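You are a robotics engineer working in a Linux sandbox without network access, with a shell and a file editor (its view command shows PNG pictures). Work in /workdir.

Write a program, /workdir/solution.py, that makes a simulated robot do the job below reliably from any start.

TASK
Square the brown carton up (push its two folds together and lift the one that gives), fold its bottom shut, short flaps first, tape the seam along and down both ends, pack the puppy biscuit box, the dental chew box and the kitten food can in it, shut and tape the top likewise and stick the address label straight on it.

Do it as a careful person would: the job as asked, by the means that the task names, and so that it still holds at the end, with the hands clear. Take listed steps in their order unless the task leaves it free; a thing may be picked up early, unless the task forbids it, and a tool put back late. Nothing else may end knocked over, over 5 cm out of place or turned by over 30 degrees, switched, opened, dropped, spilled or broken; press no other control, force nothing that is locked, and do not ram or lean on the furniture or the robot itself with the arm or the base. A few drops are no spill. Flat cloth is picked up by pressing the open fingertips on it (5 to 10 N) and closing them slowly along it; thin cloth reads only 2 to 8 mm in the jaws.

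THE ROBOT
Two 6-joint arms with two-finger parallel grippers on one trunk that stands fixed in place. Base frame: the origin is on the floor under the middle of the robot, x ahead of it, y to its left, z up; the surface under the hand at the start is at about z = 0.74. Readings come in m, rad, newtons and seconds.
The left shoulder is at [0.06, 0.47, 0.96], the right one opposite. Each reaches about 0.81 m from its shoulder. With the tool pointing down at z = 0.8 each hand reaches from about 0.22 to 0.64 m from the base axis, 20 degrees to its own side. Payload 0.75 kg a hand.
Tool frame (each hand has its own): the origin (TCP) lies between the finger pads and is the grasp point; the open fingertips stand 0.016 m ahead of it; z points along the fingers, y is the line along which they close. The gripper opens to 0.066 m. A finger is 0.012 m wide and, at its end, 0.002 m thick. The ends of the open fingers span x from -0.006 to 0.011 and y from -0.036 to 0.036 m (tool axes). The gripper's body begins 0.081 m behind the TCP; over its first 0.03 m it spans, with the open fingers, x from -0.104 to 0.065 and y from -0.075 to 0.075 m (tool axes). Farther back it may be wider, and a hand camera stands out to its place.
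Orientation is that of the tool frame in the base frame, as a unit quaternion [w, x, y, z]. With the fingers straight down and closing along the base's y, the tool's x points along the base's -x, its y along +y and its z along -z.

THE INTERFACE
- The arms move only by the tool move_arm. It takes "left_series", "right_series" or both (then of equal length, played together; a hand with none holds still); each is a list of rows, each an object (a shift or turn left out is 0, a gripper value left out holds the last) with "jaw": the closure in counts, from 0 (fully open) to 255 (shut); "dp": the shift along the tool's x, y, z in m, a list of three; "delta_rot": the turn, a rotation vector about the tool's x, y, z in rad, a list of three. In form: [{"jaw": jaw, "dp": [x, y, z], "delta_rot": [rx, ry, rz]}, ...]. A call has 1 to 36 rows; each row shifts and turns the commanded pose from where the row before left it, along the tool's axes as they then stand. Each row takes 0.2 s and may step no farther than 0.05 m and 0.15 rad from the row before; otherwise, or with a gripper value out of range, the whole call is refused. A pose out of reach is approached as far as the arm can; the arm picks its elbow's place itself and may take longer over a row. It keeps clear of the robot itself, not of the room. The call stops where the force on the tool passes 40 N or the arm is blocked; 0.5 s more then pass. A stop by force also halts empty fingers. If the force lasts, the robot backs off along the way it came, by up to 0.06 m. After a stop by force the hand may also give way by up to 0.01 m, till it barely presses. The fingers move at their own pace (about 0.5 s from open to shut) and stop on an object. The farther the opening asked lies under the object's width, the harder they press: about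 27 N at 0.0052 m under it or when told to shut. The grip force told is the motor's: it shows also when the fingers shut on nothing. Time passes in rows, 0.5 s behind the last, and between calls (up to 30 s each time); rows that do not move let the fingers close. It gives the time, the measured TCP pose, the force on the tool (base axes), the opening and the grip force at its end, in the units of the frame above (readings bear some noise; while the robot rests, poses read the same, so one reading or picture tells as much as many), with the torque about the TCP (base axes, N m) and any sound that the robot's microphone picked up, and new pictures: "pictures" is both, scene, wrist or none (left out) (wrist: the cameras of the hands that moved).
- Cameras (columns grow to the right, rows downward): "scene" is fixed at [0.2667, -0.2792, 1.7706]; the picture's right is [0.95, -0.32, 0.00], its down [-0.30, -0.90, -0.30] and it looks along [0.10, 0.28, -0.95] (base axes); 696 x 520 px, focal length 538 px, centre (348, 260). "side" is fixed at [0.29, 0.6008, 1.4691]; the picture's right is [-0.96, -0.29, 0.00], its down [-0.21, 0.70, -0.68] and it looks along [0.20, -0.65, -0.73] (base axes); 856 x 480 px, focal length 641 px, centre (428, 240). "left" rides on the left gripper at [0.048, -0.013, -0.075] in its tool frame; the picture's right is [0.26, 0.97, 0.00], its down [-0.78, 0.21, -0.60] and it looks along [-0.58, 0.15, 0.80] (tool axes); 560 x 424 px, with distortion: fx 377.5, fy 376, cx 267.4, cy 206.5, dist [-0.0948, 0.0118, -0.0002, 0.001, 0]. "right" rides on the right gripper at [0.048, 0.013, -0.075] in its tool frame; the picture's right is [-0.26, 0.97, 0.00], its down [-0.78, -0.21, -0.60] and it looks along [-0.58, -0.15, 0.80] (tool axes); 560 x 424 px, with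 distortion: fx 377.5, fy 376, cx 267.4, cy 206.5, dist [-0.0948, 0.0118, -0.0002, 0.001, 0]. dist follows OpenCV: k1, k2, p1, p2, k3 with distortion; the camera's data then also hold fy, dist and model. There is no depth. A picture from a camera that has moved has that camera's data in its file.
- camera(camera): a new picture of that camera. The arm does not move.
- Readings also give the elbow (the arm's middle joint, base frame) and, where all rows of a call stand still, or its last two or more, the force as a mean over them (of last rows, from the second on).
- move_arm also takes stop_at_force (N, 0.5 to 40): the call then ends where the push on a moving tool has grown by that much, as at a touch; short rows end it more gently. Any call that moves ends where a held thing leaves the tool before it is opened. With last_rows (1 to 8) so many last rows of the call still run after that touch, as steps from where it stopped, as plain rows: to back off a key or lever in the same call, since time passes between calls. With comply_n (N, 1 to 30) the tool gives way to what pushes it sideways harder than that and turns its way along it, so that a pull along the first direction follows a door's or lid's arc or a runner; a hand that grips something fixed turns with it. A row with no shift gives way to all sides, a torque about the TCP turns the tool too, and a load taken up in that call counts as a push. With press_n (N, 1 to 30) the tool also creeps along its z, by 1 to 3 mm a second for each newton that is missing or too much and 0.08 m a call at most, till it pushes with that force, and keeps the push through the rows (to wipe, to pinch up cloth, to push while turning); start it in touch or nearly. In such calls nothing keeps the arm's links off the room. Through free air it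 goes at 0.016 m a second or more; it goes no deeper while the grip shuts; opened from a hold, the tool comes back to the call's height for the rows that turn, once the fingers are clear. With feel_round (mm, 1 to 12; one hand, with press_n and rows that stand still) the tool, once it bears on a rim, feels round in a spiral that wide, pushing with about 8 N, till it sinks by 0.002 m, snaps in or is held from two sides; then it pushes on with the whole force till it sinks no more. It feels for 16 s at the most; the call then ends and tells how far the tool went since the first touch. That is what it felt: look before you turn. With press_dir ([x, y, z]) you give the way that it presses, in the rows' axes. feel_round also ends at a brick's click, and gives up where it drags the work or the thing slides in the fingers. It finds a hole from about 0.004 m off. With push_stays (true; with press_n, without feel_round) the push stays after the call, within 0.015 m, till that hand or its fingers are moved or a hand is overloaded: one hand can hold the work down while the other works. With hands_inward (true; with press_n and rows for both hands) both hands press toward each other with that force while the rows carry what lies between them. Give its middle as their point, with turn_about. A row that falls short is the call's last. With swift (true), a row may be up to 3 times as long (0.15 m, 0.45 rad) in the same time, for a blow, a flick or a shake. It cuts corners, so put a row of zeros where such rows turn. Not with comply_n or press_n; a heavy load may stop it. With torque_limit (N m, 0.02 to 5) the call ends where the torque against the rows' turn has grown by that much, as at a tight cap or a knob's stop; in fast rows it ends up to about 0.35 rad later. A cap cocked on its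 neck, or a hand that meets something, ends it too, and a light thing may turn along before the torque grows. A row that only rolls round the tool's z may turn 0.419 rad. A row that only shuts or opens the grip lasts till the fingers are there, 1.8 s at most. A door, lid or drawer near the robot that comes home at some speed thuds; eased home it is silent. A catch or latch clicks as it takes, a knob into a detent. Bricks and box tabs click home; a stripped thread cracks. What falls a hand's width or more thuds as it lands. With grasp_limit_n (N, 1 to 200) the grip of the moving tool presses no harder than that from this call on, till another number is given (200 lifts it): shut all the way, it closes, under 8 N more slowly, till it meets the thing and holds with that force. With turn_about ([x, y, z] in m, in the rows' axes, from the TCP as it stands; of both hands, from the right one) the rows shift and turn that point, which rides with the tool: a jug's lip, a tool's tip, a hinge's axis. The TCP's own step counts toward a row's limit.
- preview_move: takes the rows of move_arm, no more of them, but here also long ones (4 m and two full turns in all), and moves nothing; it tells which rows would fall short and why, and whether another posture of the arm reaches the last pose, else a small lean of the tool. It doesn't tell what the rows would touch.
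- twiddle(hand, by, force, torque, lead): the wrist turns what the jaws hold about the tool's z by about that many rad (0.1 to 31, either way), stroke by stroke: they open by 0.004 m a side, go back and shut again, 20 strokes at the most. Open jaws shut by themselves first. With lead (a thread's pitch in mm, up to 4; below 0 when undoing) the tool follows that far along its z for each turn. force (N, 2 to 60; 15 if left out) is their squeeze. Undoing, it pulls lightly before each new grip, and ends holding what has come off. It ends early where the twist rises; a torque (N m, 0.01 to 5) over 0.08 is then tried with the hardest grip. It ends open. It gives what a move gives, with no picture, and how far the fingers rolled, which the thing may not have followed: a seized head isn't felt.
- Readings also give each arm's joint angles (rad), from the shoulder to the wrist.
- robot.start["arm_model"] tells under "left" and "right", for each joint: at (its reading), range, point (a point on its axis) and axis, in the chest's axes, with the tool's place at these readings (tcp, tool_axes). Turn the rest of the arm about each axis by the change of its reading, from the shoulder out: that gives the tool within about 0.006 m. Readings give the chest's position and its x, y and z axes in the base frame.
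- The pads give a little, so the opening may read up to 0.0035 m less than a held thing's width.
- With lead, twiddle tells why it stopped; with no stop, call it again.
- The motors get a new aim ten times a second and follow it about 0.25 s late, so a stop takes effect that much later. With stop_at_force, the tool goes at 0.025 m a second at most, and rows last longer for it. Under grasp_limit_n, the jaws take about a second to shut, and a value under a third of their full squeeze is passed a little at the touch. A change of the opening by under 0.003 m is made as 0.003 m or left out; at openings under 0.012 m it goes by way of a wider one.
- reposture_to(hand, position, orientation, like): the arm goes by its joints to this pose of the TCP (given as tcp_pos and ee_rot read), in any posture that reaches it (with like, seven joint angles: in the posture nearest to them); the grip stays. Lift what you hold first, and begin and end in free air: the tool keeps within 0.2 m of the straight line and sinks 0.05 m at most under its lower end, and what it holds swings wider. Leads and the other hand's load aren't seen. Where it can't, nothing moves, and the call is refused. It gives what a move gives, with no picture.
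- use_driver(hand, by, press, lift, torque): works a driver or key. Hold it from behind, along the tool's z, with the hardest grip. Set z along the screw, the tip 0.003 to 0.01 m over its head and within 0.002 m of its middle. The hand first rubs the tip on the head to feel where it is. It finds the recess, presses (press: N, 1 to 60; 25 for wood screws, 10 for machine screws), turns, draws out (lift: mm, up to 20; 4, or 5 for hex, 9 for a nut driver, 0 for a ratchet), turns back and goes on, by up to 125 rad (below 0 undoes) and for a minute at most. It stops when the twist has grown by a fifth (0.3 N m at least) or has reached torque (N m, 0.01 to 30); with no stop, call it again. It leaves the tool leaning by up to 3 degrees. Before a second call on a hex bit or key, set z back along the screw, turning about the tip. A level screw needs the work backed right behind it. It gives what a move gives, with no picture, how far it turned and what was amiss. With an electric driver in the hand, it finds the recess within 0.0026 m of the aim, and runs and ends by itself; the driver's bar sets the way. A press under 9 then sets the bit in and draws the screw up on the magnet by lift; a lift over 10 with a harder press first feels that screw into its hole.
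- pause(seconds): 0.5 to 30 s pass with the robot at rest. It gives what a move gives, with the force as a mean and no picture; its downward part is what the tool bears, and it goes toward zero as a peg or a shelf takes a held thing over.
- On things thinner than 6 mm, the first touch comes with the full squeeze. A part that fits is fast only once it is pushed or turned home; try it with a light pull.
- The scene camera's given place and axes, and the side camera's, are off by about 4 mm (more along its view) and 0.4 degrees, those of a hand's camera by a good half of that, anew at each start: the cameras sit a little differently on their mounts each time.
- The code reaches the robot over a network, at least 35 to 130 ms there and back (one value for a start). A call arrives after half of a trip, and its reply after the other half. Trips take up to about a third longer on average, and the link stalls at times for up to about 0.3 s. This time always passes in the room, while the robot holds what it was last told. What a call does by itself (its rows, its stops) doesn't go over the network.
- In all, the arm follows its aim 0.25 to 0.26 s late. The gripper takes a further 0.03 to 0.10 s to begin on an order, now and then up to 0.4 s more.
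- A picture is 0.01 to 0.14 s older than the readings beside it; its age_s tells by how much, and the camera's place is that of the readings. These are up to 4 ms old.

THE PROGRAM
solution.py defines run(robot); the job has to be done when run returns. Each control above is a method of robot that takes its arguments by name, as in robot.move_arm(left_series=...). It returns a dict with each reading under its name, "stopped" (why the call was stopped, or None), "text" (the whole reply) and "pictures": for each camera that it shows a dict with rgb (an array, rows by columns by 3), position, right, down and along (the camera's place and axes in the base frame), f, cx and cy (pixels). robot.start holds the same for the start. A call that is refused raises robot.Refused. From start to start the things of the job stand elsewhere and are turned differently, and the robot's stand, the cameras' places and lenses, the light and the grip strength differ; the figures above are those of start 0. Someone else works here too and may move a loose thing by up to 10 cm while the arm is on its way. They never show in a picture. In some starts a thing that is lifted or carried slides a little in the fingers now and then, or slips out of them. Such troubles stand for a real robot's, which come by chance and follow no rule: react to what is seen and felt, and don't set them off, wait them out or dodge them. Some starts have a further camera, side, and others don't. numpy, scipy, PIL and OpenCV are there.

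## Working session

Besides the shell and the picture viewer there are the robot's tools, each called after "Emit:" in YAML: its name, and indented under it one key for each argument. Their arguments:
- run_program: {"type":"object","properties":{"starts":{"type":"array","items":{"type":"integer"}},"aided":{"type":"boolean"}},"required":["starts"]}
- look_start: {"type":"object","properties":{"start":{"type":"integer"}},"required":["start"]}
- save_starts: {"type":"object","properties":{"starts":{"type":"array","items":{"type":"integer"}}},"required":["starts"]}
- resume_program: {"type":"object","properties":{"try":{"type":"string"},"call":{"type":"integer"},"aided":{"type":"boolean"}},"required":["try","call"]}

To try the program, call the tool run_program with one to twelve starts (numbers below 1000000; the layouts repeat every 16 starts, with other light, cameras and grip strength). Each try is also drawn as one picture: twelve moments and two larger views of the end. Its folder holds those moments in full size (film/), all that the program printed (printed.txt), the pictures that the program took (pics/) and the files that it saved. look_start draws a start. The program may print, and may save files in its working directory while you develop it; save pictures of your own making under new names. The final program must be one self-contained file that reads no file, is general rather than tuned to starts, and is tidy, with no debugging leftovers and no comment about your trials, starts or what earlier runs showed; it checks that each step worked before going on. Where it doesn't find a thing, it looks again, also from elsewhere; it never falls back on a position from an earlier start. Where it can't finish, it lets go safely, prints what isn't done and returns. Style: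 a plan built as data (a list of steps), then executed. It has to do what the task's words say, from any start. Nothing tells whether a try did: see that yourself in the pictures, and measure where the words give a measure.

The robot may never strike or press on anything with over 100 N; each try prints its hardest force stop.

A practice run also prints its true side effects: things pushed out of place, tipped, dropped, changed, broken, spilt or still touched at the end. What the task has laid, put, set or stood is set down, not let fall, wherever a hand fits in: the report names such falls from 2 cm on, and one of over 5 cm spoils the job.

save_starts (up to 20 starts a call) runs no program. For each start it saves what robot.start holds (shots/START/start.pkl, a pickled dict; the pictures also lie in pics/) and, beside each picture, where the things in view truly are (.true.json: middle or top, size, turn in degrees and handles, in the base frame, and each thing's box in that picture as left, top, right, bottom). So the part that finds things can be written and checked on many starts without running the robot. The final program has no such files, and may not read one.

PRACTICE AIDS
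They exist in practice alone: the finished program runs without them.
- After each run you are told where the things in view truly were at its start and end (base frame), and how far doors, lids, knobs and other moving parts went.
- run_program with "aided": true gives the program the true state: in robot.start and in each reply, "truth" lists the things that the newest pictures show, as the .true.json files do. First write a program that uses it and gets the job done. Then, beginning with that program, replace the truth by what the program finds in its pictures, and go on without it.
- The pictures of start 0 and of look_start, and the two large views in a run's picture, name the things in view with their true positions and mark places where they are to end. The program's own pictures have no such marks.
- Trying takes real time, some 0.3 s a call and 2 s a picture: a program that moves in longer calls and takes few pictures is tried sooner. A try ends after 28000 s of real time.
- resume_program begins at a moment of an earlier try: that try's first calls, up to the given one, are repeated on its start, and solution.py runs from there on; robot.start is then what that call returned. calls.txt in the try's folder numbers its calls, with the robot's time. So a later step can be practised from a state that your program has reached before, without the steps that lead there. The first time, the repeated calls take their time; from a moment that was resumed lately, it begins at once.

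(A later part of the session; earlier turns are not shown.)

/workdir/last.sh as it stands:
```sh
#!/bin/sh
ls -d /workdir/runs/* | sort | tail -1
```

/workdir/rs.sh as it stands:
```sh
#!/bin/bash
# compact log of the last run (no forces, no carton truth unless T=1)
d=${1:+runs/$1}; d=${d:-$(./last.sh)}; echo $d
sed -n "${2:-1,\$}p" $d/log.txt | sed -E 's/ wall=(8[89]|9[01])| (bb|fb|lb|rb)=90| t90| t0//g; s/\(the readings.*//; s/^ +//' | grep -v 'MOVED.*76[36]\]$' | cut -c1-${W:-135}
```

```bash
cd /workdir && cat src/f_scripts.py
```

```text
# ---------------------------------------------------------------- the scripts

LEFT, RIGHT, NO_PUSH = ("left",), ("right",), np.zeros(3)
GUN_HANGS, HANDLE_WIDTH = (45, 0.058, 0.017), 0.022
LABEL_BITE, LABEL_LANE = 0.011, 0.042


def holds(hand, width, name):
    """A check that the jaws have something of that width between them."""
    def check(robot):
        if not width - 0.007 < robot.arm[hand].width < width + 0.004:
            raise Failure(f"the {hand} hand has no proper hold of the {name}")
    return check


def arrived(hands, within, what):
    """A check that hands got to their goals."""
    def check(robot):
        if any(np.linalg.norm(robot.arm[hand].miss) > within for hand in hands):
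            raise Failure(f"something is in the way of {what}")
    return check


@options(along=(0, 0.02, -0.02, 0.035, -0.035), left_tilt=(0, 15, 30, 42, -15), right_tilt=(0, 15, -15, 25), left_roll=(1, -1),
         right_roll=(1, -1), slide=(0, 0.03, 0.05, 0.07, 0.09, 0.12, 0.14))
def squaring(carton, bite, along, left_tilt, right_tilt, left_roll, right_roll, slide):
    """Push the lying carton's folds together and lift the right one, while the left fingertips bar the other.

    A flat carton is taken by its fold's edge, at the height bite, and left half open. An open one is taken between
    the fingers and bent far past square, as it springs back; if it is nearly square, it needs no bar.
    """
    F, now = carton.frame, 180 - math.degrees(carton.state[3])
    ahead, lean, flat, barred = F[:3, 0], 22, now < 6, now < 70
    now, fork = (2, 0.024) if flat else (now, 0.04)

    def slid(angle):
        return -barred * np.interp(angle, (max(now, 30), max(now + 8, 72)), (0, slide))

    def left(angle, out=0.0, up=0.0):
        z = rx(-rad(left_tilt)) @ slant(-Z, -X, np.interp(angle, (45, 90), (25, 44)))
        return F @ tip([LONG / 2 + 0.001 + slid(angle) + out, along, 0.002 + up],
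                       aim(z, x=left_roll * np.cross(Z, z)))

    def right(angle, out=0.0, up=0.0):
        point = vec(slid(angle) - LONG / 2 - out, along, 2 * BOARD + up) + WIDE * slant(-X, Z, angle)
        if flat:
            point[2] -= 0.014 - bite
        else:
            point += fork * math.sin(rad(lean)) * vec(math.tan(rad(min(90 - angle, lean))), 0, -1) - BOARD * X
        R = rx(-rad(right_tilt)) @ aim(slant(-Z, X, lean), y=right_roll * X)
        return F @ tip(point + right_roll * fork / 2 * R[:, 1], R)

    def both(angle, out=0.0, up=0.0, **more):
        return dict(dict(left=left(angle, out, up)) if barred else {}, right=right(angle, out, up), **more)

    def squeezing(angle, force=None, **more):
        across = (force or np.interp(angle, (2, 8, 20, 40, 70), (20, 22, 12, 5, 3))) * ahead
        down = np.interp(angle, (30, 45, 80, 92), (0, 1.5, 2, 5))
        return both(angle, push=dict(left=-barred * across, right=across - down * Z),
                    speed=0.005 if angle < 35 else 0.008, **more)

    def caught(robot):
        nearer.append((robot.right.miss - robot.left.miss) @ ahead)
        if nearer[-1] > 0.018:
            raise Failure("a fingertip slipped off the carton's fold")

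    def opened(robot):
        if (robot.right.miss - robot.left.miss) @ ahead < nearer[-1] - 0.008:
            raise Failure("the carton tilts and does not open")

    loose, nearer = dict.fromkeys(HANDS, NO_PUSH), []
    holding = dict(check=caught, otherwise=[dict(left=0.008 * Z, right=0.008 * Z, push=loose), dict(dwell=2)])
    script = [both(now, 0.013, 0.08, travel=True, jaws=dict(left=OPEN, right=OPEN)),
              both(now, 0.013, 0.06, jaws=dict(left=SHUT, right=fork), dwell=2),
              both(now, 0.013, 0.02, speed=0.012, feel=HANDS)]
    if barred:
        touching = dict(left=left(now, 0.013, -0.001), push=dict(left=-3 * Z), speed=0.005)
        if flat:
            corner = 0.001 + 0.01 * math.sin(rad(abs(right_tilt)))
            touching.update(right=right(now, 0.03, corner - bite), push=dict.fromkeys(HANDS, -3 * Z))
        script += [dict(touching, feel=HANDS), dict(dwell=1, feel=HANDS),
                   both(now, 0.012, push=loose, speed=0.004)]
    script += [both(now, 0.001, speed=0.004), squeezing(now, 8 if flat else None, dwell=1, **holding)]
    if flat:
        letting_down = [both(2, push=dict(left=-5 * ahead, right=5 * ahead), speed=0.008),
                        both(2, 0.012, 0.002, push=loose, speed=0.005)]
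        return script + [
            squeezing(2, **holding), squeezing(8, **holding), *map(squeezing, (14, 20)),
            squeezing(30, check=opened, otherwise=letting_down), holding,
            *map(squeezing, (40, 50, 60, 72)), squeezing(85, dwell=35),
            dict(jaws=dict(right=fork + 0.006), dwell=2, may_stop=True),
            dict(right=[shifted(right(angle), (slid(85) - slid(angle)) * ahead) for angle in (72, 60, 48)],
                 push=loose, speed=0.005),
            dict(left=0.01 * ahead + 0.06 * Z, right=0.05 * Z - 0.03 * ahead, speed=0.012,
                 sweep=skin(carton.shape(np.where(np.arange(8) == 3, rad(156), carton.state)), 0.05) + slid(85) * ahead)]
    return script + [
        *[squeezing(angle) for angle in (14, 20, 30, 40, 50, 60, 72, 82, 92) if angle > now],
        dict(right=right(97), push=dict(left=NO_PUSH, right=1.5 * ahead - 7 * Z), speed=0.008),
        dict(left=[left(92) @ pose(-0.04 * Z), left(92, up=0.1) @ pose(-0.14 * Z)]) if barred else {},
        dict(right=[right(angle) for angle in (105, 115, 124, 131)], push=dict(right=ahead - 6 * Z), speed=0.008,
             dwell=45),
        dict(right=[right(angle) for angle in (122, 110, 98, 88)], push=dict(right=NO_PUSH), speed=0.006),
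        dict(right=right(84, 0.01, 0.06), speed=0.015)]


@options(left_along=(0, 0.04, -0.04, 0.08), right_along=(0, 0.04, -0.04), left_lean=(20, 30, 40), left_swivel=(0, 25, 50),
         left_drag_roll=(1, -1), right_drag_roll=(1, -1), apart=(0.2, 0.15))
def dragging(carton, goal, left_along, right_along, left_lean, left_swivel, left_drag_roll, right_drag_roll, apart):
    """Press the lying carton flat with both hands and slide it to a goal frame."""
    z = rz(rad(left_swivel)) @ slant(-Z, -X, left_lean)
    grips = dict(left=tip([0.09, left_along, 0.011], aim(z, x=left_drag_roll * np.cross(Z, z))),
                 right=tip([0.09 - apart, right_along, 0.014], aim(slant(-Z, X, 10), x=right_drag_roll * Y)))
    own, height = apply(inv(carton.frame), skin(carton.parts, 0.05)), WIDE * math.sin(carton.state[3])

    ways = {hand: unit(((goal - carton.frame) @ grips[hand])[:3, 3] + 0.004 * Z) for hand in HANDS}

    def both(done, up=0.0, force=0.0, pull=0.0, **more):
        T = shifted(between(carton.frame, goal, done), up * Z)
        return dict({hand: T @ grips[hand] for hand in HANDS}, speed=0.008,
                    push={hand: pull * ways[hand] - force * Z for hand in HANDS}, **more)

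    return [both(0, height + 0.05, travel=True, jaws=dict.fromkeys(HANDS, SHUT)), both(0, height + 0.012, feel=HANDS),
            both(0, force=6, dwell=1, feel=HANDS),
            *[both(done, 0, 6, 3, turn=0.04, sweep=apply(between(carton.frame, goal, done), own)) for done in (0.5, 1)],
            both(1, 0, 6, dwell=1), both(1, 0.012), both(1, height + 0.05)]


def tumbling(carton, start, half, angle, end, squeeze, roll, tilts, left_roll):
    """Squeeze the carton between the hands and turn it about the line between them, no higher than it needs.

    The open right hand drives, the shut left one is a pivot. start is the frame midway between them, with y to the
    left; end is the frame of the carton's middle when it is set down, with y to the left.
    """
    middle = apply(inv(start), carton.body(carton.state)[:3, 3])
    end = end @ pose(-ry(angle) @ middle - 0.002 * Z)
    own, shares = apply(inv(start), skin(carton.parts, 0.05)), np.linspace(0, 1, round(abs(angle) / 0.26) + 1)
    depths = [-(own @ ry(angle * done)[2]).min() for done in shares]
    pivot = aim(slant(-Y, -Z, tilts[0]), x=-Z) @ rz(rad(left_roll))

    def midway(done, z=None):
        M = between(start, end, done)
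        return M if z is None else shifted(M, (z - M[2, 3]) * Z)

    def hands(done, z=None, out=0.0):
        turned = rad(roll) + angle * done
        tilt = rad(np.interp(done, (0, 1), tilts[1:])) * math.cos(turned)
        return dict(left=midway(done, z) @ tip((half + out) * Y + 0.005 * pivot[:, 0], pivot),
                    right=midway(done, z) @ tip(-(half + out) * Y, ry(turned) @ aim(Y, x=-Z) @ ry(tilt)))

    def carrying(done, z=None):
        across = midway(done)[:3, 1]

        def held(robot):
            if (robot.right.miss - robot.left.miss) @ across > 0.016:
                raise Failure("the carton is not between the hands")

        return dict(hands(done, z), push=dict(left=-squeeze * across, right=squeeze * across), speed=0.012, turn=0.12,
                    sweep=apply(midway(done, z) @ pose(R=ry(angle * done)), own), check=held)

    return [dict(hands(0, start[2, 3] + 0.08, 0.04), travel=True, jaws=dict(left=SHUT, right=0.06)),
            dict(hands(0, out=0.015), feel=HANDS),
            dict(hands(0), speed=0.005),
            dict(push=carrying(0)["push"], dwell=1, feel=HANDS),
            *[carrying(done, TABLE + 0.022 + max(depths[k:])) for k, done in enumerate(shares)],
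            dict(carrying(1), speed=0.008, dwell=1),
            dict(hands(1, out=0.02), push=dict(left=NO_PUSH, right=NO_PUSH), speed=0.008, may_stop=True),
            dict(hands(1, end[2, 3] + 0.1, 0.04))]


@options(x=(0.40, 0.42, 0.38, 0.44, 0.36), y=(-0.16, -0.14, -0.18, -0.12, -0.2, -0.1, -0.23), yaw=(0, -10, 10),
         roll=(90, -90, 60, -60), above=(0.015, 0.025, 0.035, 0.045), left_tilt=(10, 20, 30), right_tilt=(0, 8, 15),
         left_roll=(0, 40, -40))
def standing_up(carton, x, y, yaw, roll, above, left_tilt, right_tilt, left_roll):
    """Stand the lying tube on its top flaps. The right fingers, one over the other, keep it from folding."""
    start = pose(carton.body(carton.state)[:3, 3] + above * Z, rz(carton.state[2] - math.pi / 2))
    end = shifted(spot(x, y, rad(yaw)), (FLAP + LONG_HINGE) * Z)
    return tumbling(carton, start, LONG / 2 + BOARD, math.pi / 2, end, 7, roll, (left_tilt, 0, right_tilt), left_roll)


@options(x=(0.40, 0.42, 0.38, 0.44, 0.36), y=(-0.25, -0.22, -0.19, -0.16, -0.13), yaw=(0, -10, 10, -20, 20),
         way=((1, 14), (-1, -14), (1, -166), (-1, 166)), left_tilt=(10, 20, 30), first_tilt=(8, 15, 22),
         last_tilt=(15, 22, 8), left_roll=(0, 40, -40))
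def turning_over(carton, x, y, yaw, way, left_tilt, first_tilt, last_tilt, left_roll):
    """Turn the carton end over end on to its taped bottom."""
    start = shifted(carton.frame, (carton.middle - 0.016) * Z)
    end = shifted(spot(x, y, rad(yaw)), (LONG_HINGE + BOARD / 2) * Z)
    return tumbling(carton, start, WIDE / 2 + BOARD, way[0] * math.pi, end, 10, way[1],
                    (left_tilt, first_tilt, last_tilt), left_roll)


@options(flap=(3, 1), roll=(1, -1), along=(0, -0.04, 0.04), lean=(0, -20, 20), bow=(0, -0.03, -0.06, 0.03))
def shifting(carton, goal, flap, roll, along, lean, bow):
    """Pinch an upright long flap and slide the carton to a goal frame."""
    K, side = carton.frame, 2 - flap
    point = vec(along, side * (WIDE + BOARD) / 2, carton.middle + LONG_HINGE)
    grip = pose(point + (FLAP - 0.022) * slant(Z, -side * Y, deg(carton.state[4 + flap])),
                aim(slant(-Z, X, lean), y=roll * Y))
    own = apply(inv(K), skin(carton.parts, 0.05))
    frames = [shifted(between(K, goal, done), bow * math.sin(math.pi * done) * Y) for done in np.linspace(0, 1, 7)[1:]]
    return [dict(right=shifted(K @ grip, 0.06 * Z), travel=True, jaws=dict(right=0.045)),
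            dict(right=K @ grip, speed=0.012, check=arrived(RIGHT, 0.012, "pinching the flap")),
            dict(jaws=dict(right=SHUT), dwell=5),
            *[dict(right=T @ grip, sweep=apply(T, own), speed=0.012, turn=0.07) for T in frames],
            dict(dwell=1),
            dict(jaws=dict(right=0.045), dwell=3, may_stop=True),
            dict(right=shifted(goal @ grip, 0.06 * Z))]


@options(x=(0.40, 0.42, 0.38, 0.44), y=(-0.235, -0.22, -0.25, -0.205), **shifting.options)
def making_room(carton, x, y, **how):
    """Slide the carton to the right, away from where the hands pass things over."""
    return shifting(carton, spot(x, y, 0), **how)


@options(left_short_roll=(1, -1), right_short_roll=(1, -1), short_lean=(0, 8, -8))
def folding_short_flaps(carton, left_short_roll, right_short_roll, short_lean):
    """Bend both short flaps in at once, far enough for them to stay nearly flat."""
    K, rolls = carton.frame, dict(left=left_short_roll, right=right_short_roll)
    peak = 136 if carton.stance == "on flaps" else 126

    def both(angle, force=0.0, out=0.0):
        leg = dict(push={}, speed=0.007)
        for hand, flap in (("left", 2), ("right", 0)):
            inward, at = SIDE[hand] * X, max(angle, deg(carton.state[4 + flap]))
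            hinge, face = (carton.middle + SHORT_HINGE) * Z - inward * (LONG + BOARD) / 2, slant(-inward, Z, at)
            lean = np.interp(at, (0, 90, 125, 136), (50, 36, 29, 23)) + short_lean
            leg[hand] = K @ tip(hinge + 0.066 * slant(Z, inward, at) + (BOARD + out) * face,
                                aim(slant(-Z, inward, lean), x=rolls[hand] * inward))
            leg["push"][hand] = -force * K[:3, :3] @ face
        return leg

    return [dict(both(-20, out=0.04), travel=True, jaws=dict(left=SHUT, right=SHUT)),
            dict(both(-20, out=0.012), speed=0.012, feel=HANDS),
            *[both(angle, np.interp(angle, (0, 8, 30), (0, 2.5, 6))) for angle in (0, 8, 16, 30, 45, 60, 75, 90, 105, 118)],
            dict(both(peak, 6), dwell=25),
            both(110, 2.5), both(90), both(70),
            dict(both(60, out=0.04), speed=0.02)]


@options(left_swivel=(0, -15, 15, -30, 30), right_swivel=(0, 15, -15, 30, -30), press_end=(1, -1),
         press_way=((1, -24, -0.058), (-1, 4, -0.005), (1, -16, -0.052), (-1, 14, -0.003), (1, -4, -0.042)),
         press_swivel=(0, 10, -10))
def folding_long_flaps(carton, left_swivel, right_swivel, press_end, press_way, press_swivel):
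    """Bend the long flaps down in turn, by their edges, so that the carton does not slide. The short flaps, which
    would jam the first one, are held flat meanwhile."""
    K, swivels = carton.frame, dict(left=left_swivel, right=right_swivel)

    def edge(hand, angle, force=0.0, up=0.0, **more):
        """The flank of the fingers lies on the flap's edge."""
        inward, at = -SIDE[hand] * Y, max(angle, deg(carton.state[6 - SIDE[hand]]))
        pitch = np.interp(at, (38, 55, 86), (4, 20, 44))
        R = rz(rad(swivels[hand])) @ aim(slant(inward, -Z, pitch), x=-Z)
        point = (carton.middle + LONG_HINGE + up) * Z - inward * (WIDE + BOARD) / 2
        point += FLAP * slant(Z, inward, at) + BOARD / 2 * math.sin(rad(at)) * Z
        return {hand: K @ pose(point - R @ vec(0.012, 0, TIP - 0.016), R), "speed": 0.006,
< truncated lines 258-278 >
... press(0.03, speed=0.008),
            press(-0.005, 5, speed=0.005, dwell=1, check=arrived(RIGHT, 0.012, "pressing the short flaps")),
            *landing("left"), edge("left", 24, 8), edge("left", 36, 7, dwell=1),
            press(0.01, speed=0.008), press(0.14), *finishing("left"),
            edge("right", -20, up=0.04, travel=True, jaws=dict(right=SHUT)), *landing("right"),
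            edge("right", 24, 8), edge("right", 36, 7), *finishing("right")]


@options(hold_roll=(1, -1), hold_pitch=(45, 55, 62, 38), hold_swivel=(0, -15, 15))
def holding_shut(carton, hold_roll, hold_pitch, hold_swivel):
    """Press both long flaps shut with the open left hand, at the near end of the seam."""
    def left(z, force=0.0, **more):
        R = rz(rad(hold_swivel)) @ aim(slant(X, -Z, hold_pitch), x=hold_roll * Z)
        return dict(dict(left=carton.frame @ tip([-0.09, 0, carton.top + 0.002 + z], R), push=dict(left=-force * Z),
                         speed=0.005), **more)

    return [left(0.1, travel=True, jaws=dict(left=OPEN)), left(0.07, speed=0.012, feel=LEFT),
            left(0.045), left(0.033, 4), left(0.018, 8), left(0, 10),
            left(0, 18, dwell=1, bear=LEFT, check=arrived(LEFT, 0.015, "holding the flaps shut"))]


def gun_grip(lean=40, along=0.056, height=0.02, swivel=0, across=0.0):
    """The tool's pose in the gun's frame."""
    return pose([along, across, height], rz(rad(swivel)) @ aim(slant(-Z, X, lean), x=X))


@options(swivel=(0, 5, -5, 10, -10, 15, -15))
def taking_the_gun(gun, swivel):
    T = gun.frame @ gun_grip(swivel=swivel)
    held = holds("right", HANDLE_WIDTH, gun.name)
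    return [dict(right=shifted(T, 0.13 * Z), travel=True, jaws=dict(right=OPEN)),
            dict(right=shifted(T, 0.04 * Z), jaws=dict(right=0.046), speed=0.015, feel=RIGHT),
            dict(right=T, speed=0.01, check=arrived(RIGHT, 0.012, "the gun's handle")),
            dict(jaws=dict(right=SHUT), dwell=5, check=held),
            dict(right=shifted(T, 0.01 * Z), load=dict(right=Load(gun, gun_grip(), 0.45)), speed=0.005),
            dict(right=shifted(T, 0.04 * Z), load=dict(right=Load(gun, gun_grip())), speed=0.005, dwell=3),
            dict(right=shifted(T, 0.1 * Z), load=dict(right=Load(gun, gun_grip(*GUN_HANGS))), speed=0.012, check=held)]


@options(swivel=(0, 5, -5, 10, -10, 15, -15))
def laying_the_gun_down(gun, place, along, swivel):
    T = place @ gun_grip(along=along, swivel=swivel)
    return [dict(right=shifted(T, 0.11 * Z), travel=True),
            dict(right=shifted(T, 0.05 * Z), speed=0.012),
            dict(right=shifted(T, 0.012 * Z), load=dict(right=Load(gun, gun_grip(), 0.45)), speed=0.005),
            dict(right=T, load=dict(right=Load()), speed=0.005, dwell=1),
            dict(jaws=dict(right=0.046), dwell=3, may_stop=True),
            dict(right=shifted(T, 0.06 * Z)), dict(right=shifted(T, 0.13 * Z), jaws=dict(right=OPEN), dwell=2)]


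def gun_at(carton, grip, x, z, lead, normal=90, force=0.0, out=0.0, twist=0, **more):
    """A leg in which the gun's roller touches the point x, z of the carton's top from the direction normal.

    The handle is ahead of the roller by the lead angle.
    """
    K, face, R = carton.frame, slant(X, Z, normal), rz(rad(twist)) @ ry(-rad(lead)) @ np.column_stack([-Z, X, -Y])
    centre = vec(x, 0, carton.top - 0.001 + z) + (ROLLER_RADIUS + out) * face
    return dict(dict(right=K @ pose(centre - R @ ROLLER, R) @ grip, push=dict(right=-force * K[:3, :3] @ face),
                     speed=0.005, turn=0.05), **more)


@options(x=(0.11, 0.14, 0.08, 0.05, 0.02), z=(0.08, 0.065), lead=(5, 15, -5))
def showing_the_gun(carton, gun, x, z, lead):
    return [gun_at(carton, gun_grip(*GUN_HANGS), x, z, lead, travel=True,
                   check=holds("right", HANDLE_WIDTH, gun.name))]


@options(last_lead=(76, 72, 69, 66, 62, 56), aside_swivel=(-55, -35, -75), aside_roll=(-1, 1), rise=(0.03, 0.06, 0.09),
         change=(-0.015, 0.0, 0.015, 0.03, 0.045, 0.06),
         retreat=((-0.02, 0, 0.025), (-0.035, 0, 0.012), (-0.02, 0.03, 0.012)))
def taping(carton, gun, grip, last_lead, aside_swivel, aside_roll, rise, change, retreat):
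    """Roll the gun up the far wall, along the seam and down the near wall, and draw it off till the tape parts.

    It steps over the corners, where it would jump if it pressed. The left hand holds the flaps, and moves aside when
    the roller has come to the point change.
    """
    K, end, roller = carton.frame, LONG / 2 + BOARD, functools.partial(gun_at, carton, grip)
    held, leads = holds("right", HANDLE_WIDTH, gun.name), np.linspace(min(last_lead + 7, 78), last_lead, 3)

    def aside(up, out=0.0):
        R = aim(rz(rad(aside_swivel)) @ X - Z, x=aside_roll * Z)
        return K @ tip([-0.03 - out, 0.066 + out, carton.top + 0.005 + up], R)

    def far_wall(twist, force):
        return [roller(end, -TAPE_TAIL, -8, 0, out=0.012, twist=twist, speed=0.01, feel=RIGHT),
                *[roller(end, z, -8, 0, force, twist=twist) for z in (-TAPE_TAIL, -0.028, -0.01)]]

    def near_wall(z, force):
        return [roller(-end, z, leads[0], 180, out=0.012, feel=RIGHT, dwell=6),
                roller(-end, z, leads[0], 180, force, listen=True, dwell=1)]

    def unrolls(robot):
        return "rip" in robot.heard

    def sticks(robot):
        if not unrolls(robot):
            raise Failure("the tape does not stick to the carton")

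    return [roller(end, 0.02, 0, 0, out=0.04, travel=True, load=dict(right=Load(gun, grip, touch=ROLLER)), check=held),
            dict(listen=True), *far_wall(0, 5.5),
            dict(unless=(unrolls, far_wall(-4, 6.5), far_wall(4, 6.5), far_wall(0, 9)), check=sticks),
            roller(end, -0.008, -8, 0, out=0.008), roller(end, 0, 4, 45, out=0.012),
            roller(end - 0.016, 0, 16, out=0.01, feel=RIGHT),
            roller(end - 0.016, 0, 18, 90, 8, dwell=2),
            *[roller(x, 0, 22, 90, 8, feel=RIGHT, check=held) for x in np.linspace(0.085, change, 4)],
            dict(left=K[:3, :3] @ retreat, push=dict(left=NO_PUSH), speed=0.008),
            dict(left=aside(0.07, 0.04), travel=True, jaws=dict(left=SHUT)),
            dict(left=aside(0.025)),
            dict(left=aside(0), push=dict(left=-8 * Z), speed=0.008),
            dict(bear=LEFT), dict(push=dict(left=-18 * Z)),
            roller(-0.055, 0, 24, 90, 8, feel=RIGHT), roller(-0.095, 0, 30, 90, 8, feel=RIGHT, check=held),
            roller(-end + 0.012, 0, 33, 90, 7), roller(-end - 0.006, 0, 36, 90, 4),
            roller(-end, 0, 48, 160, 1, out=0.012), *near_wall(-0.014, 7.5),
            dict(unless=(lambda robot: unrolls(robot) and robot.right.miss[2] < 0.01,
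                         near_wall(-0.02, 9), near_wall(-0.025, 10.5))),
            roller(-end, -0.028, leads[1], 180, 8), roller(-end, -0.042, leads[2], 180, 8),
            roller(-end, -0.042, last_lead, 180, out=0.012),
            roller(-end, rise / 2 - 0.055, 30, 180, out=0.05, turn=0.08),
            roller(-end, rise - 0.055, 20, 180, out=0.11, dwell=2),
            dict(left=0.06 * Z, right=0.06 * Z, push=dict(left=NO_PUSH), speed=0.012)]


def good_grip(good, turn, pitch, along=0.0):
    """The tool's pose in the frame of a box or can that it holds across its width."""
    return pose([along, 0, good.size[2] - 0.007], rz(rad(turn)) @ aim(slant(-Z, X, pitch), y=Y))


def taking(good, hand, grip, away):
    """Take a box or can, draw it away (x, y) from what overhangs it and lift it."""
    start, held = good.frame @ grip, holds(hand, good.size[1], good.name)

    def down(z, within, **more):
        return {hand: shifted(start, z * Z), "speed": 0.01, "check": arrived((hand,), within, f"the {good.name}"), **more}

    return [{hand: shifted(start, 0.085 * Z), "travel": True, "jaws": {hand: OPEN}},
            down(0.055, 0.016, feel=(hand,)), down(0.032, 0.012, feel=(hand,)), down(0.01, 0.009), down(0, 0.012),
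            {"jaws": {hand: SHUT}, "dwell": 6, "check": held},
            {hand: [shifted(start, vec(*away, z)) for z in (0.015, 0.04, 0.065)], "load": {hand: Load(good, grip)},
             "speed": 0.015, "check": held}]


def setting_down(good, hand, way):
    """Lower a box or can through some tool poses, let it go at the last and rise to the height of the first."""
    held, free = holds(hand, good.size[1], good.name), arrived((hand,), 0.014, f"the {good.name}")
    return [{hand: way[0], "travel": True, "feel": (hand,), "check": held},
            *[{hand: way[k], "speed": 0.012, "check": lambda robot: (held(robot), free(robot)),
               "otherwise": [{hand: way[k - 1::-1], "speed": 0.012}]} for k in range(1, len(way))],
            {"jaws": {hand: min(OPEN, good.size[1] + 0.012)}, "load": {hand: Load()}, "dwell": 3, "may_stop": True},
            {hand: (way[0][2, 3] - way[-1][2, 3] + 0.02) * Z, "speed": 0.018}]


def standing_on_table(good, hand, grip, goal):
    return setting_down(good, hand, [shifted(goal @ grip, z * Z) for z in (0.05, 0.0)])


TURNS = (0, 180, 90, -90, 45, -45, 135, -135)
AWAYS = ((0, 0), (-0.025, 0), (0, -0.025), (-0.02, -0.02), (0.025, 0), (0, 0.025))
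HAND_ROOM = skin([drum(0, 0, 0.05, (0.05, 0.09)), drum(0, 0, 0.08, (0.11, 0.13))], 0.03)


@options(heading=tuple(range(180, 540, 30)), far=(0.04, 0.06, 0.08), roll=(0, 90, 180, -90), lean=(0, 15, 30))
def nudging(good, hand, heading, far, roll, lean):
    """Press on a box or can and slide it out to where there is room round it."""
    way = rz(rad(heading))[:, 0]
    R, top = aim(slant(-Z, -way, lean), x=way) @ rz(rad(roll)), good.frame[:3, 3] + good.size[2] * Z

    def at(done, up, force=0.0, **more):
        return {hand: tip(top + done * far * way + up * Z, R), "push": {hand: -force * Z}, "speed": 0.008, **more}

    moved = [apply(shifted(good.frame, done * far * way), skin(good.own, 0.02)) for done in (0.5, 1)]
    room = apply(shifted(good.frame, far * way), HAND_ROOM)
    return [at(0, 0.07, travel=True, jaws={hand: OPEN}), at(0, 0.05, jaws={hand: 0.02}, dwell=2),
            at(0, 0.015, feel=(hand,)), at(0, -0.002, 4, feel=(hand,)), {"dwell": 1, "feel": (hand,)},
            at(0.5, -0.002, 5, sweep=moved[0]), at(1, -0.002, 5, sweep=moved[1]), at(1, 0.012), at(1, 0.07, sweep=room)]


@options(turn=TURNS, pitch=(0, 15, -15, 28, -28), along=(0, 0.02, -0.02), away=AWAYS,
         x=(0.34, 0.36, 0.32, 0.38, 0.3, 0.41), y=(-0.04, -0.06, -0.02, -0.08, 0.0), yaw=tuple(range(0, 360, 30)))
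def passing_over(good, turn, pitch, along, away, x, y, yaw):
    """Set a box or can down with the left hand where the right one can take it."""
    goal, grip = spot(x, y, rad(yaw)), good_grip(good, turn, pitch, along if good.period else 0)
    return [*taking(good, "left", grip, away), *standing_on_table(good, "left", grip, goal),
            dict(sweep=apply(goal, HAND_ROOM))]


@options(turn=TURNS, end=(0, 180), pitch=(0, 10, -10, 20, -20), along=(0, 0.015, -0.015), away=AWAYS,
         slot=tuple(itertools.product((0, 0.036, -0.043, 0.06, -0.06), (0.05, -0.05))))
def packing(good, carton, turn, end, pitch, along, away, slot):
    """Set a box or can down in a slot. The hand only just fits between the long flaps, so it leans over and goes in
    by a zigzag: first the fingers, then the lower end of its body, then the upper end."""
    (x, y), grip = slot, good_grip(good, turn, pitch, along if good.period else 0)
    side, lean = math.copysign(1, y), rad(24)
    T = pose([x, 0, 2 * BOARD + 0.003 + good.size[1] / 2 * math.sin(lean)], rx(side * lean) @ rz(rad(end - turn))) @ grip
    _, tip_y, tip_z = apply(T, TIP * Z)
    way = [carton.frame @ shifted(T, [0, side * out - tip_y, z - tip_z]) for out, z in (
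        (0.025, 0.24), (0.03, 0.195), (0.048, 0.175), (0.048, 0.125), (0.034, 0.105), (0.034, 0.065), (0.04, tip_z))]
    ends = [part for k in (0, 2) for part in carton.parts[3 * k:3 * k + 2]]
    return [*[dict(leg, shun=carton.parts) for leg in taking(good, "right", grip, away)],
            *[dict(leg, shun=ends) for leg in setting_down(good, "right", way)]]


@options(roll=(1, -1), pitch=(30, 25, 36))
def labelling(label, carton, roll, pitch):
    """Peel the label off its feeder by the end that stands over, and lay it beside the seam, far end first."""
    R, back, K = aim(slant(X, -Z, pitch), y=roll * Z), -label.frame[:3, 0], carton.frame
    grip = tip([LABEL_BITE - LABEL_LENGTH / 2, 0, FEEDER_HEIGHT], R)
    hanging = Thing(label.name, [block((-0.045, 0.04), (-0.04, 0.04), (0, FEEDER_HEIGHT))], 0, mass=0)

    def left(x, z):
        return K @ tip([x + LABEL_BITE - LABEL_LENGTH / 2, LABEL_LANE, carton.top + z], R)

    return [dict(left=shifted(label.frame @ grip, 0.05 * back + 0.06 * Z), travel=True, jaws=dict(left=OPEN)),
            dict(left=shifted(label.frame @ grip, 0.03 * back), jaws=dict(left=0.03), speed=0.015, feel=LEFT),
            dict(left=label.frame @ grip, speed=0.008),
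            dict(jaws=dict(left=SHUT), dwell=5),
            *[dict(left=away * back + up * Z, speed=0.005) for away, up in ((0.015, 0.03), (0.02, 0.03), (0.06, 0.08))],
            dict(left=left(0.007, 0.12), travel=True, load=dict(left=Load(hanging, grip)), feel=LEFT),
            dict(left=left(0.007, 0.09), load=dict(left=Load()), speed=0.01, feel=LEFT),
            dict(left=[left(0.007, 0.06), left(0.002, 0.04), left(0, 0.025), left(0, 0.014)], speed=0.005)]


@options(right_roll=(1, -1), right_lean=(15, 25, 35, 5), left_roll=(1, -1), left_lean=(35, 45, 25))
def smoothing(carton, right_roll, right_lean, left_roll, left_lean):
    """Pin the laid label, let it go and stroke it down from the middle to each end while the other hand holds."""
    axes = dict(left=aim(slant(-Z, X, left_lean), y=left_roll * Y), right=aim(slant(-Z, -X, right_lean), y=right_roll * Y))
    K = carton.frame

    def at(hand, x, z, force=0.0, **more):
        return {hand: K @ tip([x, LABEL_LANE, carton.top + z], axes[hand]), "push": {hand: -force * Z}, "speed": 0.008,
                **more}

    def strokes(hand):
        middle, end = SIDE[hand] * 0.004, -SIDE[hand] * 0.05
        return [leg for opening in (0.018, 0.052) for leg in (
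            at(hand, middle, 0.015, jaws={hand: opening}, dwell=1), at(hand, middle, 0.001, 4), at(hand, end, 0.001, 4),
            at(hand, end, 0.015))]

    return [at("right", 0.047, 0.07, travel=True, jaws=dict(right=0.03)),
            at("right", 0.047, 0.02, feel=RIGHT), at("right", 0.047, 0.001, 12, feel=RIGHT),
            dict(jaws=dict(left=0.008), dwell=3, may_stop=True),
            dict(left=K[:3, :3] @ vec(-0.035, 0, 0.01), speed=0.004, may_stop=True),
            dict(left=K[:3, :3] @ vec(-0.04, 0, 0.06)),
            at("left", -0.01, 0.06, travel=True), at("left", 0, 0.02, feel=LEFT), *strokes("left"),
            at("left", -0.047, 0.001, 12, feel=LEFT), at("right", 0.047, 0.015), *strokes("right"),
            dict(left=0.07 * Z, right=0.07 * Z, push=dict(left=NO_PUSH), speed=0.012)]
```

```bash
cd /workdir && cat src/e_job.py
```

```text
# ---------------------------------------------------------------- looking, weighing up and moving

UNWORKABLE, LIKING, MOST_LAG = 1000, 0.03, 0.066
UNSURVEYED = [block((0.175, 1.2), (-1, 1), (0.7, 0.88)), block((0.64, 1.2), (-1, 1), (0.7, 1.2))]
SURVEY = [  # for the left and the right camera: where it is, where it looks and its roll
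    (((0.33, 0.20, 1.12), (0.42, 0.15, 0.76), 0), ((0.35, -0.45, 1.12), (0.47, -0.48, 0.76), 0)),
    (((0.45, 0.30, 1.10), (0.40, 0.05, 0.76), 90), ((0.48, -0.40, 1.10), (0.42, -0.15, 0.76), -90)),
    (((0.28, 0.35, 1.05), (0.58, 0.10, 0.80), 0), ((0.28, -0.13, 1.08), (0.55, 0.05, 0.78), 0)),
    (((0.25, 0.05, 1.10), (0.48, -0.15, 0.76), -45), ((0.30, -0.38, 1.10), (0.70, -0.15, 0.85), 60)),
    (((0.30, 0.08, 1.15), (0.70, 0.00, 0.85), 45), ((0.25, -0.28, 1.15), (0.45, -0.22, 0.76), -45)),
    (((0.48, 0.14, 1.12), (0.35, 0.08, 0.76), -90), ((0.42, -0.22, 1.12), (0.47, -0.48, 0.76), 90)),
    (((0.42, 0.22, 1.20), (0.48, -0.15, 0.76), 0), ((0.48, -0.22, 1.12), (0.35, -0.22, 0.76), 150)),
    (((0.22, 0.25, 1.15), (0.45, -0.05, 0.78), 0), ((0.24, -0.48, 1.15), (0.48, -0.12, 0.78), 0))]


def options(**values):
    """Lists the values, best first, that may be chosen for the arguments of a function that writes a script.

    A script is a list of legs (see lay_out), which may also have these entries:
    travel: get there by any free way; load: what the hands carry from now on; sweep: points of a thing that is moved;
    feel: hands that correct their offset after the leg; bear: the same, along the push alone;
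    listen: forget what was heard before; unless: a test, and scripts that are tried in turn while it fails;
    may_stop: go on after a stop; check: called after the leg;
    otherwise: the legs that back out where the check fails; shun: parts of a handled thing that are not to be touched.
    """
    def mark(write):
        write.options = values
        return write
    return mark


def motion(leg):
    return {key: leg[key] for key in ("left", "right", "push", "jaws", "speed", "turn", "dwell") if key in leg}


def burden(margins):
    """What margins cost: nothing from 1 up, and under 0 they cannot be worked with."""
    return sum(UNWORKABLE * (1 - 0.3 * m) if m < 0 else (1 - m) ** 4 for m in margins if m < 1)


def is_near(A, B):
    return gap(A, B)[0] < 0.02 and gap(A, B)[1] < 0.15


def room_between(joints, openings, carried=()):
    """How near the left arm comes to the right one and to the parts that this carries."""
    right = Solid([*arm_parts("right", joints["right"], openings["right"]), *carried])
    return right.distances(np.vstack(arm_skin("left", joints["left"], openings["left"]))).min()


class Job:
    """The robot with all that it knows of the table."""

    def __init__(self, link):
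        self.robot = Robot(link)
        self.eyes = Eyes(self.robot)
        self.carton, self.gun, self.label = Carton(), gun(), label()
        self.goods = [Good("puppy biscuit box", (0.105, 0.052, 0.038), "orange+white", (0.0, -0.05)),
                      Good("dental chew box", (0.08, 0.045, 0.032), "green+white", (0.036, 0.05)),
                      Good("kitten food can", (0.056, 0.056, 0.038), "purple+white", (-0.043, 0.05))]
        self.things = [self.carton, self.gun, self.label] + self.goods
        self.furniture, self.ground, self.views = STAND, UNSURVEYED, []
        self.edge = self.gun_place = self.laying = self.stuck = None
        self.bites = itertools.cycle((0.008, 0.0065, 0.0095, 0.005))

    def parts(self, *but):
        """The parts of the things on the table."""
        but += tuple(arm.load.thing for arm in self.robot.arm.values())
        return [part for thing in self.things if thing not in but for guess in [thing] + thing.doubts
                for part in guess.parts]

    def travel(self, goals, jaws=None):
        self.robot.travel(self.furniture + self.ground + self.parts(), goals, jaws)

    def viewpoint(self, hand, eyes, target, roll=None):
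        """A tool pose that shows a target from the first of some places that it can, at a roll or with little ado."""
        arm, solid = self.robot.arm[hand], Solid(self.furniture + self.ground + self.parts())
        for eye in eyes:
            poses = self.eyes.poses(hand, np.asarray(eye), np.asarray(target))
            found = [(np.abs(q - arm.q).max() if roll is None else abs(wrap(15 * k - roll, 360)), k, q)
                     for k, (q, slack) in enumerate(solve(hand, T) for T in poses) if slack > 0.15]
            for _, k, q in sorted(found):
                if solid.distances(np.vstack(arm_skin(hand, q, OPEN))).min() > 0.02:
                    return poses[k]
        raise Failure(f"the {hand} hand finds no place to look from")

    def watch(self, target, hands=HANDS, far=0.36, swing=0, steep=52):
        """Turn the hands' cameras on a point, each from its own side or swung round from there."""
        goals = {}
        for hand in hands:
            x, y, _ = SHOULDER[hand] - target
            goals[hand] = self.viewpoint(hand, [
                target + far * more * rz(math.atan2(y, x) - SIDE[hand] * rad(round_)) @ slant(X, Z, steep + up)
                for more in (1, 1.3, 1.7) for round_ in (swing, swing / 2, 20, 0) for up in (0, 12, -12)], target)
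        self.travel(goals, {hand: OPEN for hand in hands if not self.robot.arm[hand].load.thing})

    def find(self, thing, cameras, **search):
        """Take pictures and find a thing in them. Returns whether it was found."""
        self.views = [self.eyes.shoot(camera) for camera in cameras]
        return locate(thing, self.views, self.parts(thing), **search)

    def look(self, thing, hands=HANDS, **how):
        """Find a thing anew; where it does not show, look again from elsewhere."""
        target = skin(thing.parts, 0.05).mean(0)
        for elsewhere in ({}, dict(swing=45, far=0.45), dict(swing=-30, steep=70, far=0.45)):
            self.watch(target, hands, **{**how, **elsewhere})
            if self.find(thing, [*hands, *self.eyes.fixed], reach=(0.2, 0.2) if elsewhere else (0.12, 0.12)):
                return
        raise Failure(f"the {thing.name} is not to be seen")

    def searches(self):
        """For each thing in turn: the state round which it is looked for, how far off and how far turned."""
        yield self.carton, (0.43, -0.1, rad(90), rad(178), 0, 0, 0, 0), (0.17, 0.22), 0.6
        yield self.gun, (0.38, -0.45, 0), (0.17, 0.22), 0.8
        yield self.label, (0.55, 0.12, 0), (0.14, 0.22), 0.6
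        for good in self.goods:
            yield good, (0.42, self.label.state[1] - 0.01, 0), (0.2, 0.2), 4

    def survey(self):
        """Take pictures from all round, calibrate the arms by them and find the table and the things."""
        for hand in HANDS:
            self.robot.anchor(hand)
        views = []
        for pair in SURVEY:
            self.travel({hand: self.viewpoint(hand, [eye], target, roll)
                         for hand, (eye, target, roll) in zip(HANDS, pair)})
            views += [self.eyes.shoot(hand) for hand in HANDS]
        views += [self.eyes.shoot(camera) for camera in self.eyes.fixed]
        self.eyes.calibrate(views)
        self.edge = table_edge(views)
        for thing, near, reach, turn in self.searches():
            if not locate(thing, views, self.parts(thing), vec(*near), reach, turn):
                thing.state = vec(*near)
                self.look(thing)
        self.gun_place = self.gun.frame
        self.furnish()

    def furnish(self):
        """Keep off the cards at the back of the table and what stands about to the left."""
        self.furniture = STAND + [block((self.edge + 0.44, 1.2), (-1, 1), (0.7, 1.05))]
        self.ground = [block((self.edge, 1.2), (-1, 1), (0.6, TABLE)),
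                       block((self.edge, 1.2), (self.label.state[1] + 0.09, 1), (0.6, TABLE + 0.085))]

    def strain(self, script, touched, room, enough):
        """How near a script takes the arms to their limits, to things and to each other. Stops counting at enough."""
        halos = [part for thing in self.things if thing not in touched for part in placed(thing.frame, thing.halo)]
        solid, arms = Solid(self.furniture + halos + self.parts(*touched)), self.robot.arm
        stations = {hand: [(arm.goal, arm.push, arm.opening)] for hand, arm in arms.items()}
        joints, loads, cost = {h: a.q for h, a in arms.items()}, {h: a.load for h, a in arms.items()}, 0
        pushes = {hand: arm.push for hand, arm in arms.items()}

        def led(hand):
            return joints[hand] + (give(hand, joints[hand], loads[hand], pushes[hand]) if pushes[hand].any() else 0)

        for leg in script:
            loads.update(leg.get("load", {}))
            pushes.update(leg.get("push", {}))
            if "sweep" in leg:
                resting = np.append(leg["sweep"][leg["sweep"][:, 2] < TABLE + 0.01, 0], 1)
                cost += 3 * burden([(solid.distances(leg["sweep"]).min() + 0.003) / room,
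                                    (np.percentile(resting, 15) - self.edge + 0.01) / 0.03])
            hands = [hand for hand in HANDS if hand in leg]
            stations = {hand: way[-1:] for hand, way in stations.items()}
            coarse = 99 if "travel" in leg else 1
            lay_out(stations, **{**motion(leg), "push": None, "dwell": 0, "speed": 0.05 * coarse, "turn": 0.3 * coarse})
            for k in range(1, len(stations["left"]) if hands else 0):
                margins = []
                for hand in hands:
                    T, _, opening = stations[hand][k]
                    last, (joints[hand], slack) = joints[hand], solve(hand, T)
                    tips, body = arm_skin(hand, joints[hand], opening)
                    margins += [slack / 0.25, (1.6 * coarse - np.abs(joints[hand] - last).max()) / 0.8,
                                (solid.distances(np.vstack([tips, apply(T, loads[hand].skin)])).min() + 0.008) / room,
                                (min(solid.distances(body).min(), body[:, 2].min() - TABLE) + 0.003) / room]
                    if "shun" in leg:
                        margins.append((Solid(leg["shun"]).distances(np.vstack([tips, body])).min() + 0.003) / room)
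                openings = {hand: way[k][2] for hand, way in stations.items()}
                between_arms = room_between(joints, openings, placed(stations["right"][k][0], loads["right"].parts))
                margins.append((between_arms + 0.005) / 0.025)
                if between_arms < 0.08:
                    margins.append((room_between({hand: led(hand) for hand in HANDS}, openings) - 0.006) / 0.022)
                cost += burden(margins)
                if cost >= enough:
                    return cost
            for hand in leg.get("push", ()):
                commanded, (first, *_), (last, *_) = forward(hand, led(hand))[0], stations[hand][0], stations[hand][-1]
                lagging = gap(commanded, last)[0] * (gap(first, last)[0] > 0.005)
                cost += burden([(Solid(STAND).distances(arm_skin(hand, led(hand), OPEN)[1]).min() - 0.012) / 0.012,
                                solve(hand, commanded)[1] / 0.1, (MOST_LAG - lagging) / 0.015])
        return cost

    def weigh(self, write, choices, touched, room=0.025):
        """Choose among values for a script's arguments: one at a time and, if that is not enough, several at random.

        Returns the cost and the values.
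        """
        counts, costs, random = [len(some) for some in choices.values()], {}, np.random.default_rng(0)

        def values(picks):
            return {name: choices[name][k] for name, k in zip(choices, picks)}

        def better(best, picks):
            liking, bar = LIKING * sum(picks), costs.get(best, math.inf)
            if picks not in costs and liking < bar:
                costs[picks] = liking + self.strain(write(**values(picks)), touched, room, bar - liking)
            return picks if costs.get(picks, math.inf) < bar - 1e-9 else best

        best, start, leaps = better(None, (0,) * len(counts)), None, 0
        while start != best:
            start = best
            for n, count in enumerate(counts):
                for k in range(count):
                    best = better(best, best[:n] + (k,) + best[n + 1:])
            while start == best and leaps < min(60 * costs[best] - 30, 300):
                leaps += 1
                changed = random.random(len(counts)) < 3 / (len(counts) + 2)
                best = better(best, tuple(np.where(changed, random.integers(counts), best).tolist()))
        return costs[best], values(best)

    def choose(self, write, *things, touched=None, room=0.025, choices=None, **given):
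        """The easiest way to do something with things: a function that writes its script for where they then are."""
        fixed = functools.partial(write, *things, **given)
        cost, values = self.weigh(fixed, {**write.options, **(choices or {})}, touched or things, room)
        if cost >= UNWORKABLE:
            raise Failure(f"the arms have no room for {write.__name__.replace('_', ' ')}")
        return functools.partial(fixed, **values)

    def approach(self, thing, hands, plan):
        """Hover over a thing, with the first leg of a planned script, until a close look shows it where it is expected.

        Returns the function that writes the script.
        """
        for _ in range(4):
            write, expected = plan(), thing.frame
            self.perform(write()[:1])
            if not self.find(thing, hands):
                self.look(thing, hands)
            elif is_near(expected, thing.frame):
                return write
        raise Failure(f"the {thing.name} is never where it was seen")

    def perform(self, script):
        robot, pending = self.robot, []

        def flush():
            if pending:
                robot.move(*pending)
                pending.clear()

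        for leg in script:
            if leg.keys() & {"load", "travel", "may_stop", "listen"}:
                flush()
            if "listen" in leg:
                robot.heard = ""
            for hand, load in leg.get("load", {}).items():
                robot.arm[hand].load = load
            if "travel" in leg:
                self.travel({hand: leg[hand] for hand in HANDS if hand in leg}, leg.get("jaws"))
            elif motion(leg) and not ("may_stop" in leg and robot.move(motion(leg), may_stop=True)):
                pending.append(motion(leg))
            if leg.keys() & {"feel", "bear", "check", "unless"}:
                flush()
            test, *remedies = leg.get("unless", [None])
            while remedies and not test(robot):
                self.perform(remedies.pop(0))
            for hand in leg.get("bear", ()):
                robot.arm[hand].feel(steering=0)
            for hand in leg.get("feel", ()):
                robot.arm[hand].feel()
            try:
                leg.get("check", bool)(robot)
            except Failure:
                self.perform(leg.get("otherwise", []))
                raise
        flush()

    def back_off(self):
        """Stop pushing, let go of what is pinched, and draw the hands back and up till they are clear."""
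        robot, ways = self.robot, {}
        for arm in robot.arm.values():
            arm.stay()
        robot.move(dict(dwell=5), may_stop=True)
        for hand, arm in robot.arm.items():
            if arm.load.mass and arm.width < 0.012:
                T = arm.pose @ inv(arm.load.grip)
                arm.load.thing.fall(T, 2 * BOARD * self.carton.surrounds(T[:3, 3]))
                arm.load = Load()
            if not arm.load.thing and arm.opening < arm.width - 0.002:
                arm.opening = min(OPEN, arm.width + 0.014)
            ways[hand], solid = [arm.goal], Solid(self.ground + self.parts())
            level = abs(arm.goal[2, 2]) < 0.8 and not arm.load.thing
            for k, shift in enumerate([-0.01 * arm.goal[:3, 2]] * (3 * level) + [0.01 * Z] * 22):
                T = shifted(ways[hand][-1], shift)
                q, slack = solve(hand, T)
                if slack > 0.1 and (k < 5 or solid.distances(arm.skin(q)).min() < 0.04):
                    ways[hand].append(T)
        robot.move(dict(dwell=3), may_stop=True)
        robot.move(ways, may_stop=True)

    def do(self, write, *things, **how):
        """Choose and perform a script. Returns its arguments."""
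        write = self.choose(write, *things, **how)
        self.perform(write())
        return write.keywords
```

```bash
cd /workdir && ./rs.sh 132_start1 318,360 | cut -c1-220
```

```text
runs/132_start1
g[448] goal[133,9,-10] m[-11,5,7] true[138,6,-9] off[-1,3,2] p6 F[5,1,-7] w23 lm[0,3,-1] rip, rip
g[449] goal[104,8,22] m[0,2,7] true[108,4,29] off[-1,3,2] p0 F[3,4,-3] w22 lm[0,3,-1] 
g[450] goal[81,8,13] m[-2,-4,-2] true[84,-2,10] off[-1,1,-3] p8 F[3,2,3] w22 lm[0,3,-1] rip, rip
g[451] goal[73,8,13] m[1,-1,-2] true[79,-1,10] off[0,4,-2] p8 F[3,2,2] w22 lm[0,3,-1] rip
g[452] goal[65,7,13] m[0,0,-2] true[69,-1,10] off[0,5,-2] p8 F[2,1,3] w22 lm[0,3,-1] 
g[453] goal[56,7,13] m[-1,-1,-3] true[60,1,10] off[-1,5,-2] p8 F[2,3,1] w22 lm[0,3,-1] rip
g[454] goal[56,7,13] m[0,5,-2] true[61,2,10] off[0,6,-3] p8 F[-1,-2,10] w22 lm[4,4,-1] 
g[456] goal[56,7,13] m[0,6,-3] true[63,3,10] off[0,6,-3] p8 F[0,-2,9] w22 lm[-1,4,-4] 
g[457] goal[-59,5,12] m[3,1,-2] true[-50,-2,10] off[0,6,-3] p8 F[2,3,4] w22 lm[0,4,-5] rip, rip, rip
g[458] goal[-99,4,12] m[3,0,-7] true[-81,-3,11] off[-2,5,-2] p8 F[1,1,6] w23 lm[0,4,-5] rip, rip
g[460] goal[-152,3,-14] m[-3,4,-8] true[-152,4,-26] off[-4,5,-7] p0 F[2,-2,-3] w22 lm[0,3,-3] rip
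g[461] goal[-140,4,-14] m[7,-3,1] true[-135,-4,-26] off[-2,2,-1] p8 F[-7,3,-6] w23 lm[0,4,-5] rip
g[463] goal[-246,4,95] m[-3,5,3] true[-265,6,91] off[-2,2,-1] p0 F[0,1,-7] w23 lm[3,2,-4] rip, snap
plan laying_the_gun_down 0.0 swivel:5
.[466] r[624,-534,787] m[-3,-1,-4] F[1,-1,-3] w22 C[372,-226,792] y161 bt=90 ft=90 lt=90 rt=90  
.[467] r[452,-530,760] m[-2,-4,-2] F[-2,1,0] w22 C[372,-226,792] y161 bt=90 ft=90 lt=90 rt=90  
.[468] r[452,-530,748] m[-2,-4,-1] F[-4,0,7] w22 C[372,-226,792] y161 bt=90 ft=90 lt=90 rt=90  
.[469] r[452,-530,748] m[-2,-3,-1] F[0,0,0] w46 C[372,-226,792] y161 bt=90 ft=90 lt=90 rt=90  
.[470] r[452,-530,878] m[-2,-3,0] F[0,0,-2] w66 C[372,-226,792] y161 bt=90 ft=90 lt=90 rt=90  
see[471] tape gun q0.73/1 [388,-542] 8 err[4,4] -0.3 z0.769
see[476] brown carton q0.71/1 [400,-137] [-19,90,90,90,90,90] err[1,6,1] 0.3 | C[372,-226,792] y161 bt=90 ft=90 lt=90 rt=90 
STEP 13 take the address label [476] t=1076.9
see[480] address labe q0.64/1 [572,155] 0 err[-3,8] 0.2 z0.815
plan labelling 0.0 
see[482] address labe q0.51/1 [568,161] 1 err[-7,14] 1.1 z0.815
.[483] l[492,160,815] m[1,0,-2] F[-2,2,1] w30 C[372,-226,792] y161 bt=90 ft=90 lt=90  
.[485] l[427,159,955] m[2,1,2] F[2,-3,-2] w0 C[372,-226,792] y161 bt=90 ft=90 lt=90  
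CHECK FAILED
see[492] address labe q0.66/1 [572,155] 1 err[-3,8] 0.9 z0.815
plan labelling 0.0 
see[494] address labe q0.57/1 [568,157] 1 err[-7,10] 1.0 z0.815
.[495] l[492,156,815] m[-2,0,-3] F[-3,2,2] w30 C[372,-226,792] y161 bt=90 ft=90 lt=90  
.[497] l[427,155,955] m[3,1,1] F[2,-2,-1] w0 C[372,-226,792] y161 bt=90 ft=90 lt=90  
CHECK FAILED
see[504] address labe q0.64/1 [572,155] 1 err[-3,8] 0.8 z0.815
plan labelling 0.0 
see[506] address labe q0.57/1 [568,157] 1 err[-7,10] 1.0 z0.815
.[507] l[492,156,815] m[-1,1,-3] F[-2,2,2] w30 C[372,-226,792] y161 bt=90 ft=90 lt=90  
.[509] l[427,155,955] m[2,0,1] F[2,-3,-1] w0 C[372,-226,792] y161 bt=90 ft=90 lt=90  
CHECK FAILED
NOT DONE take the address label
END [512] t=1141.8
```

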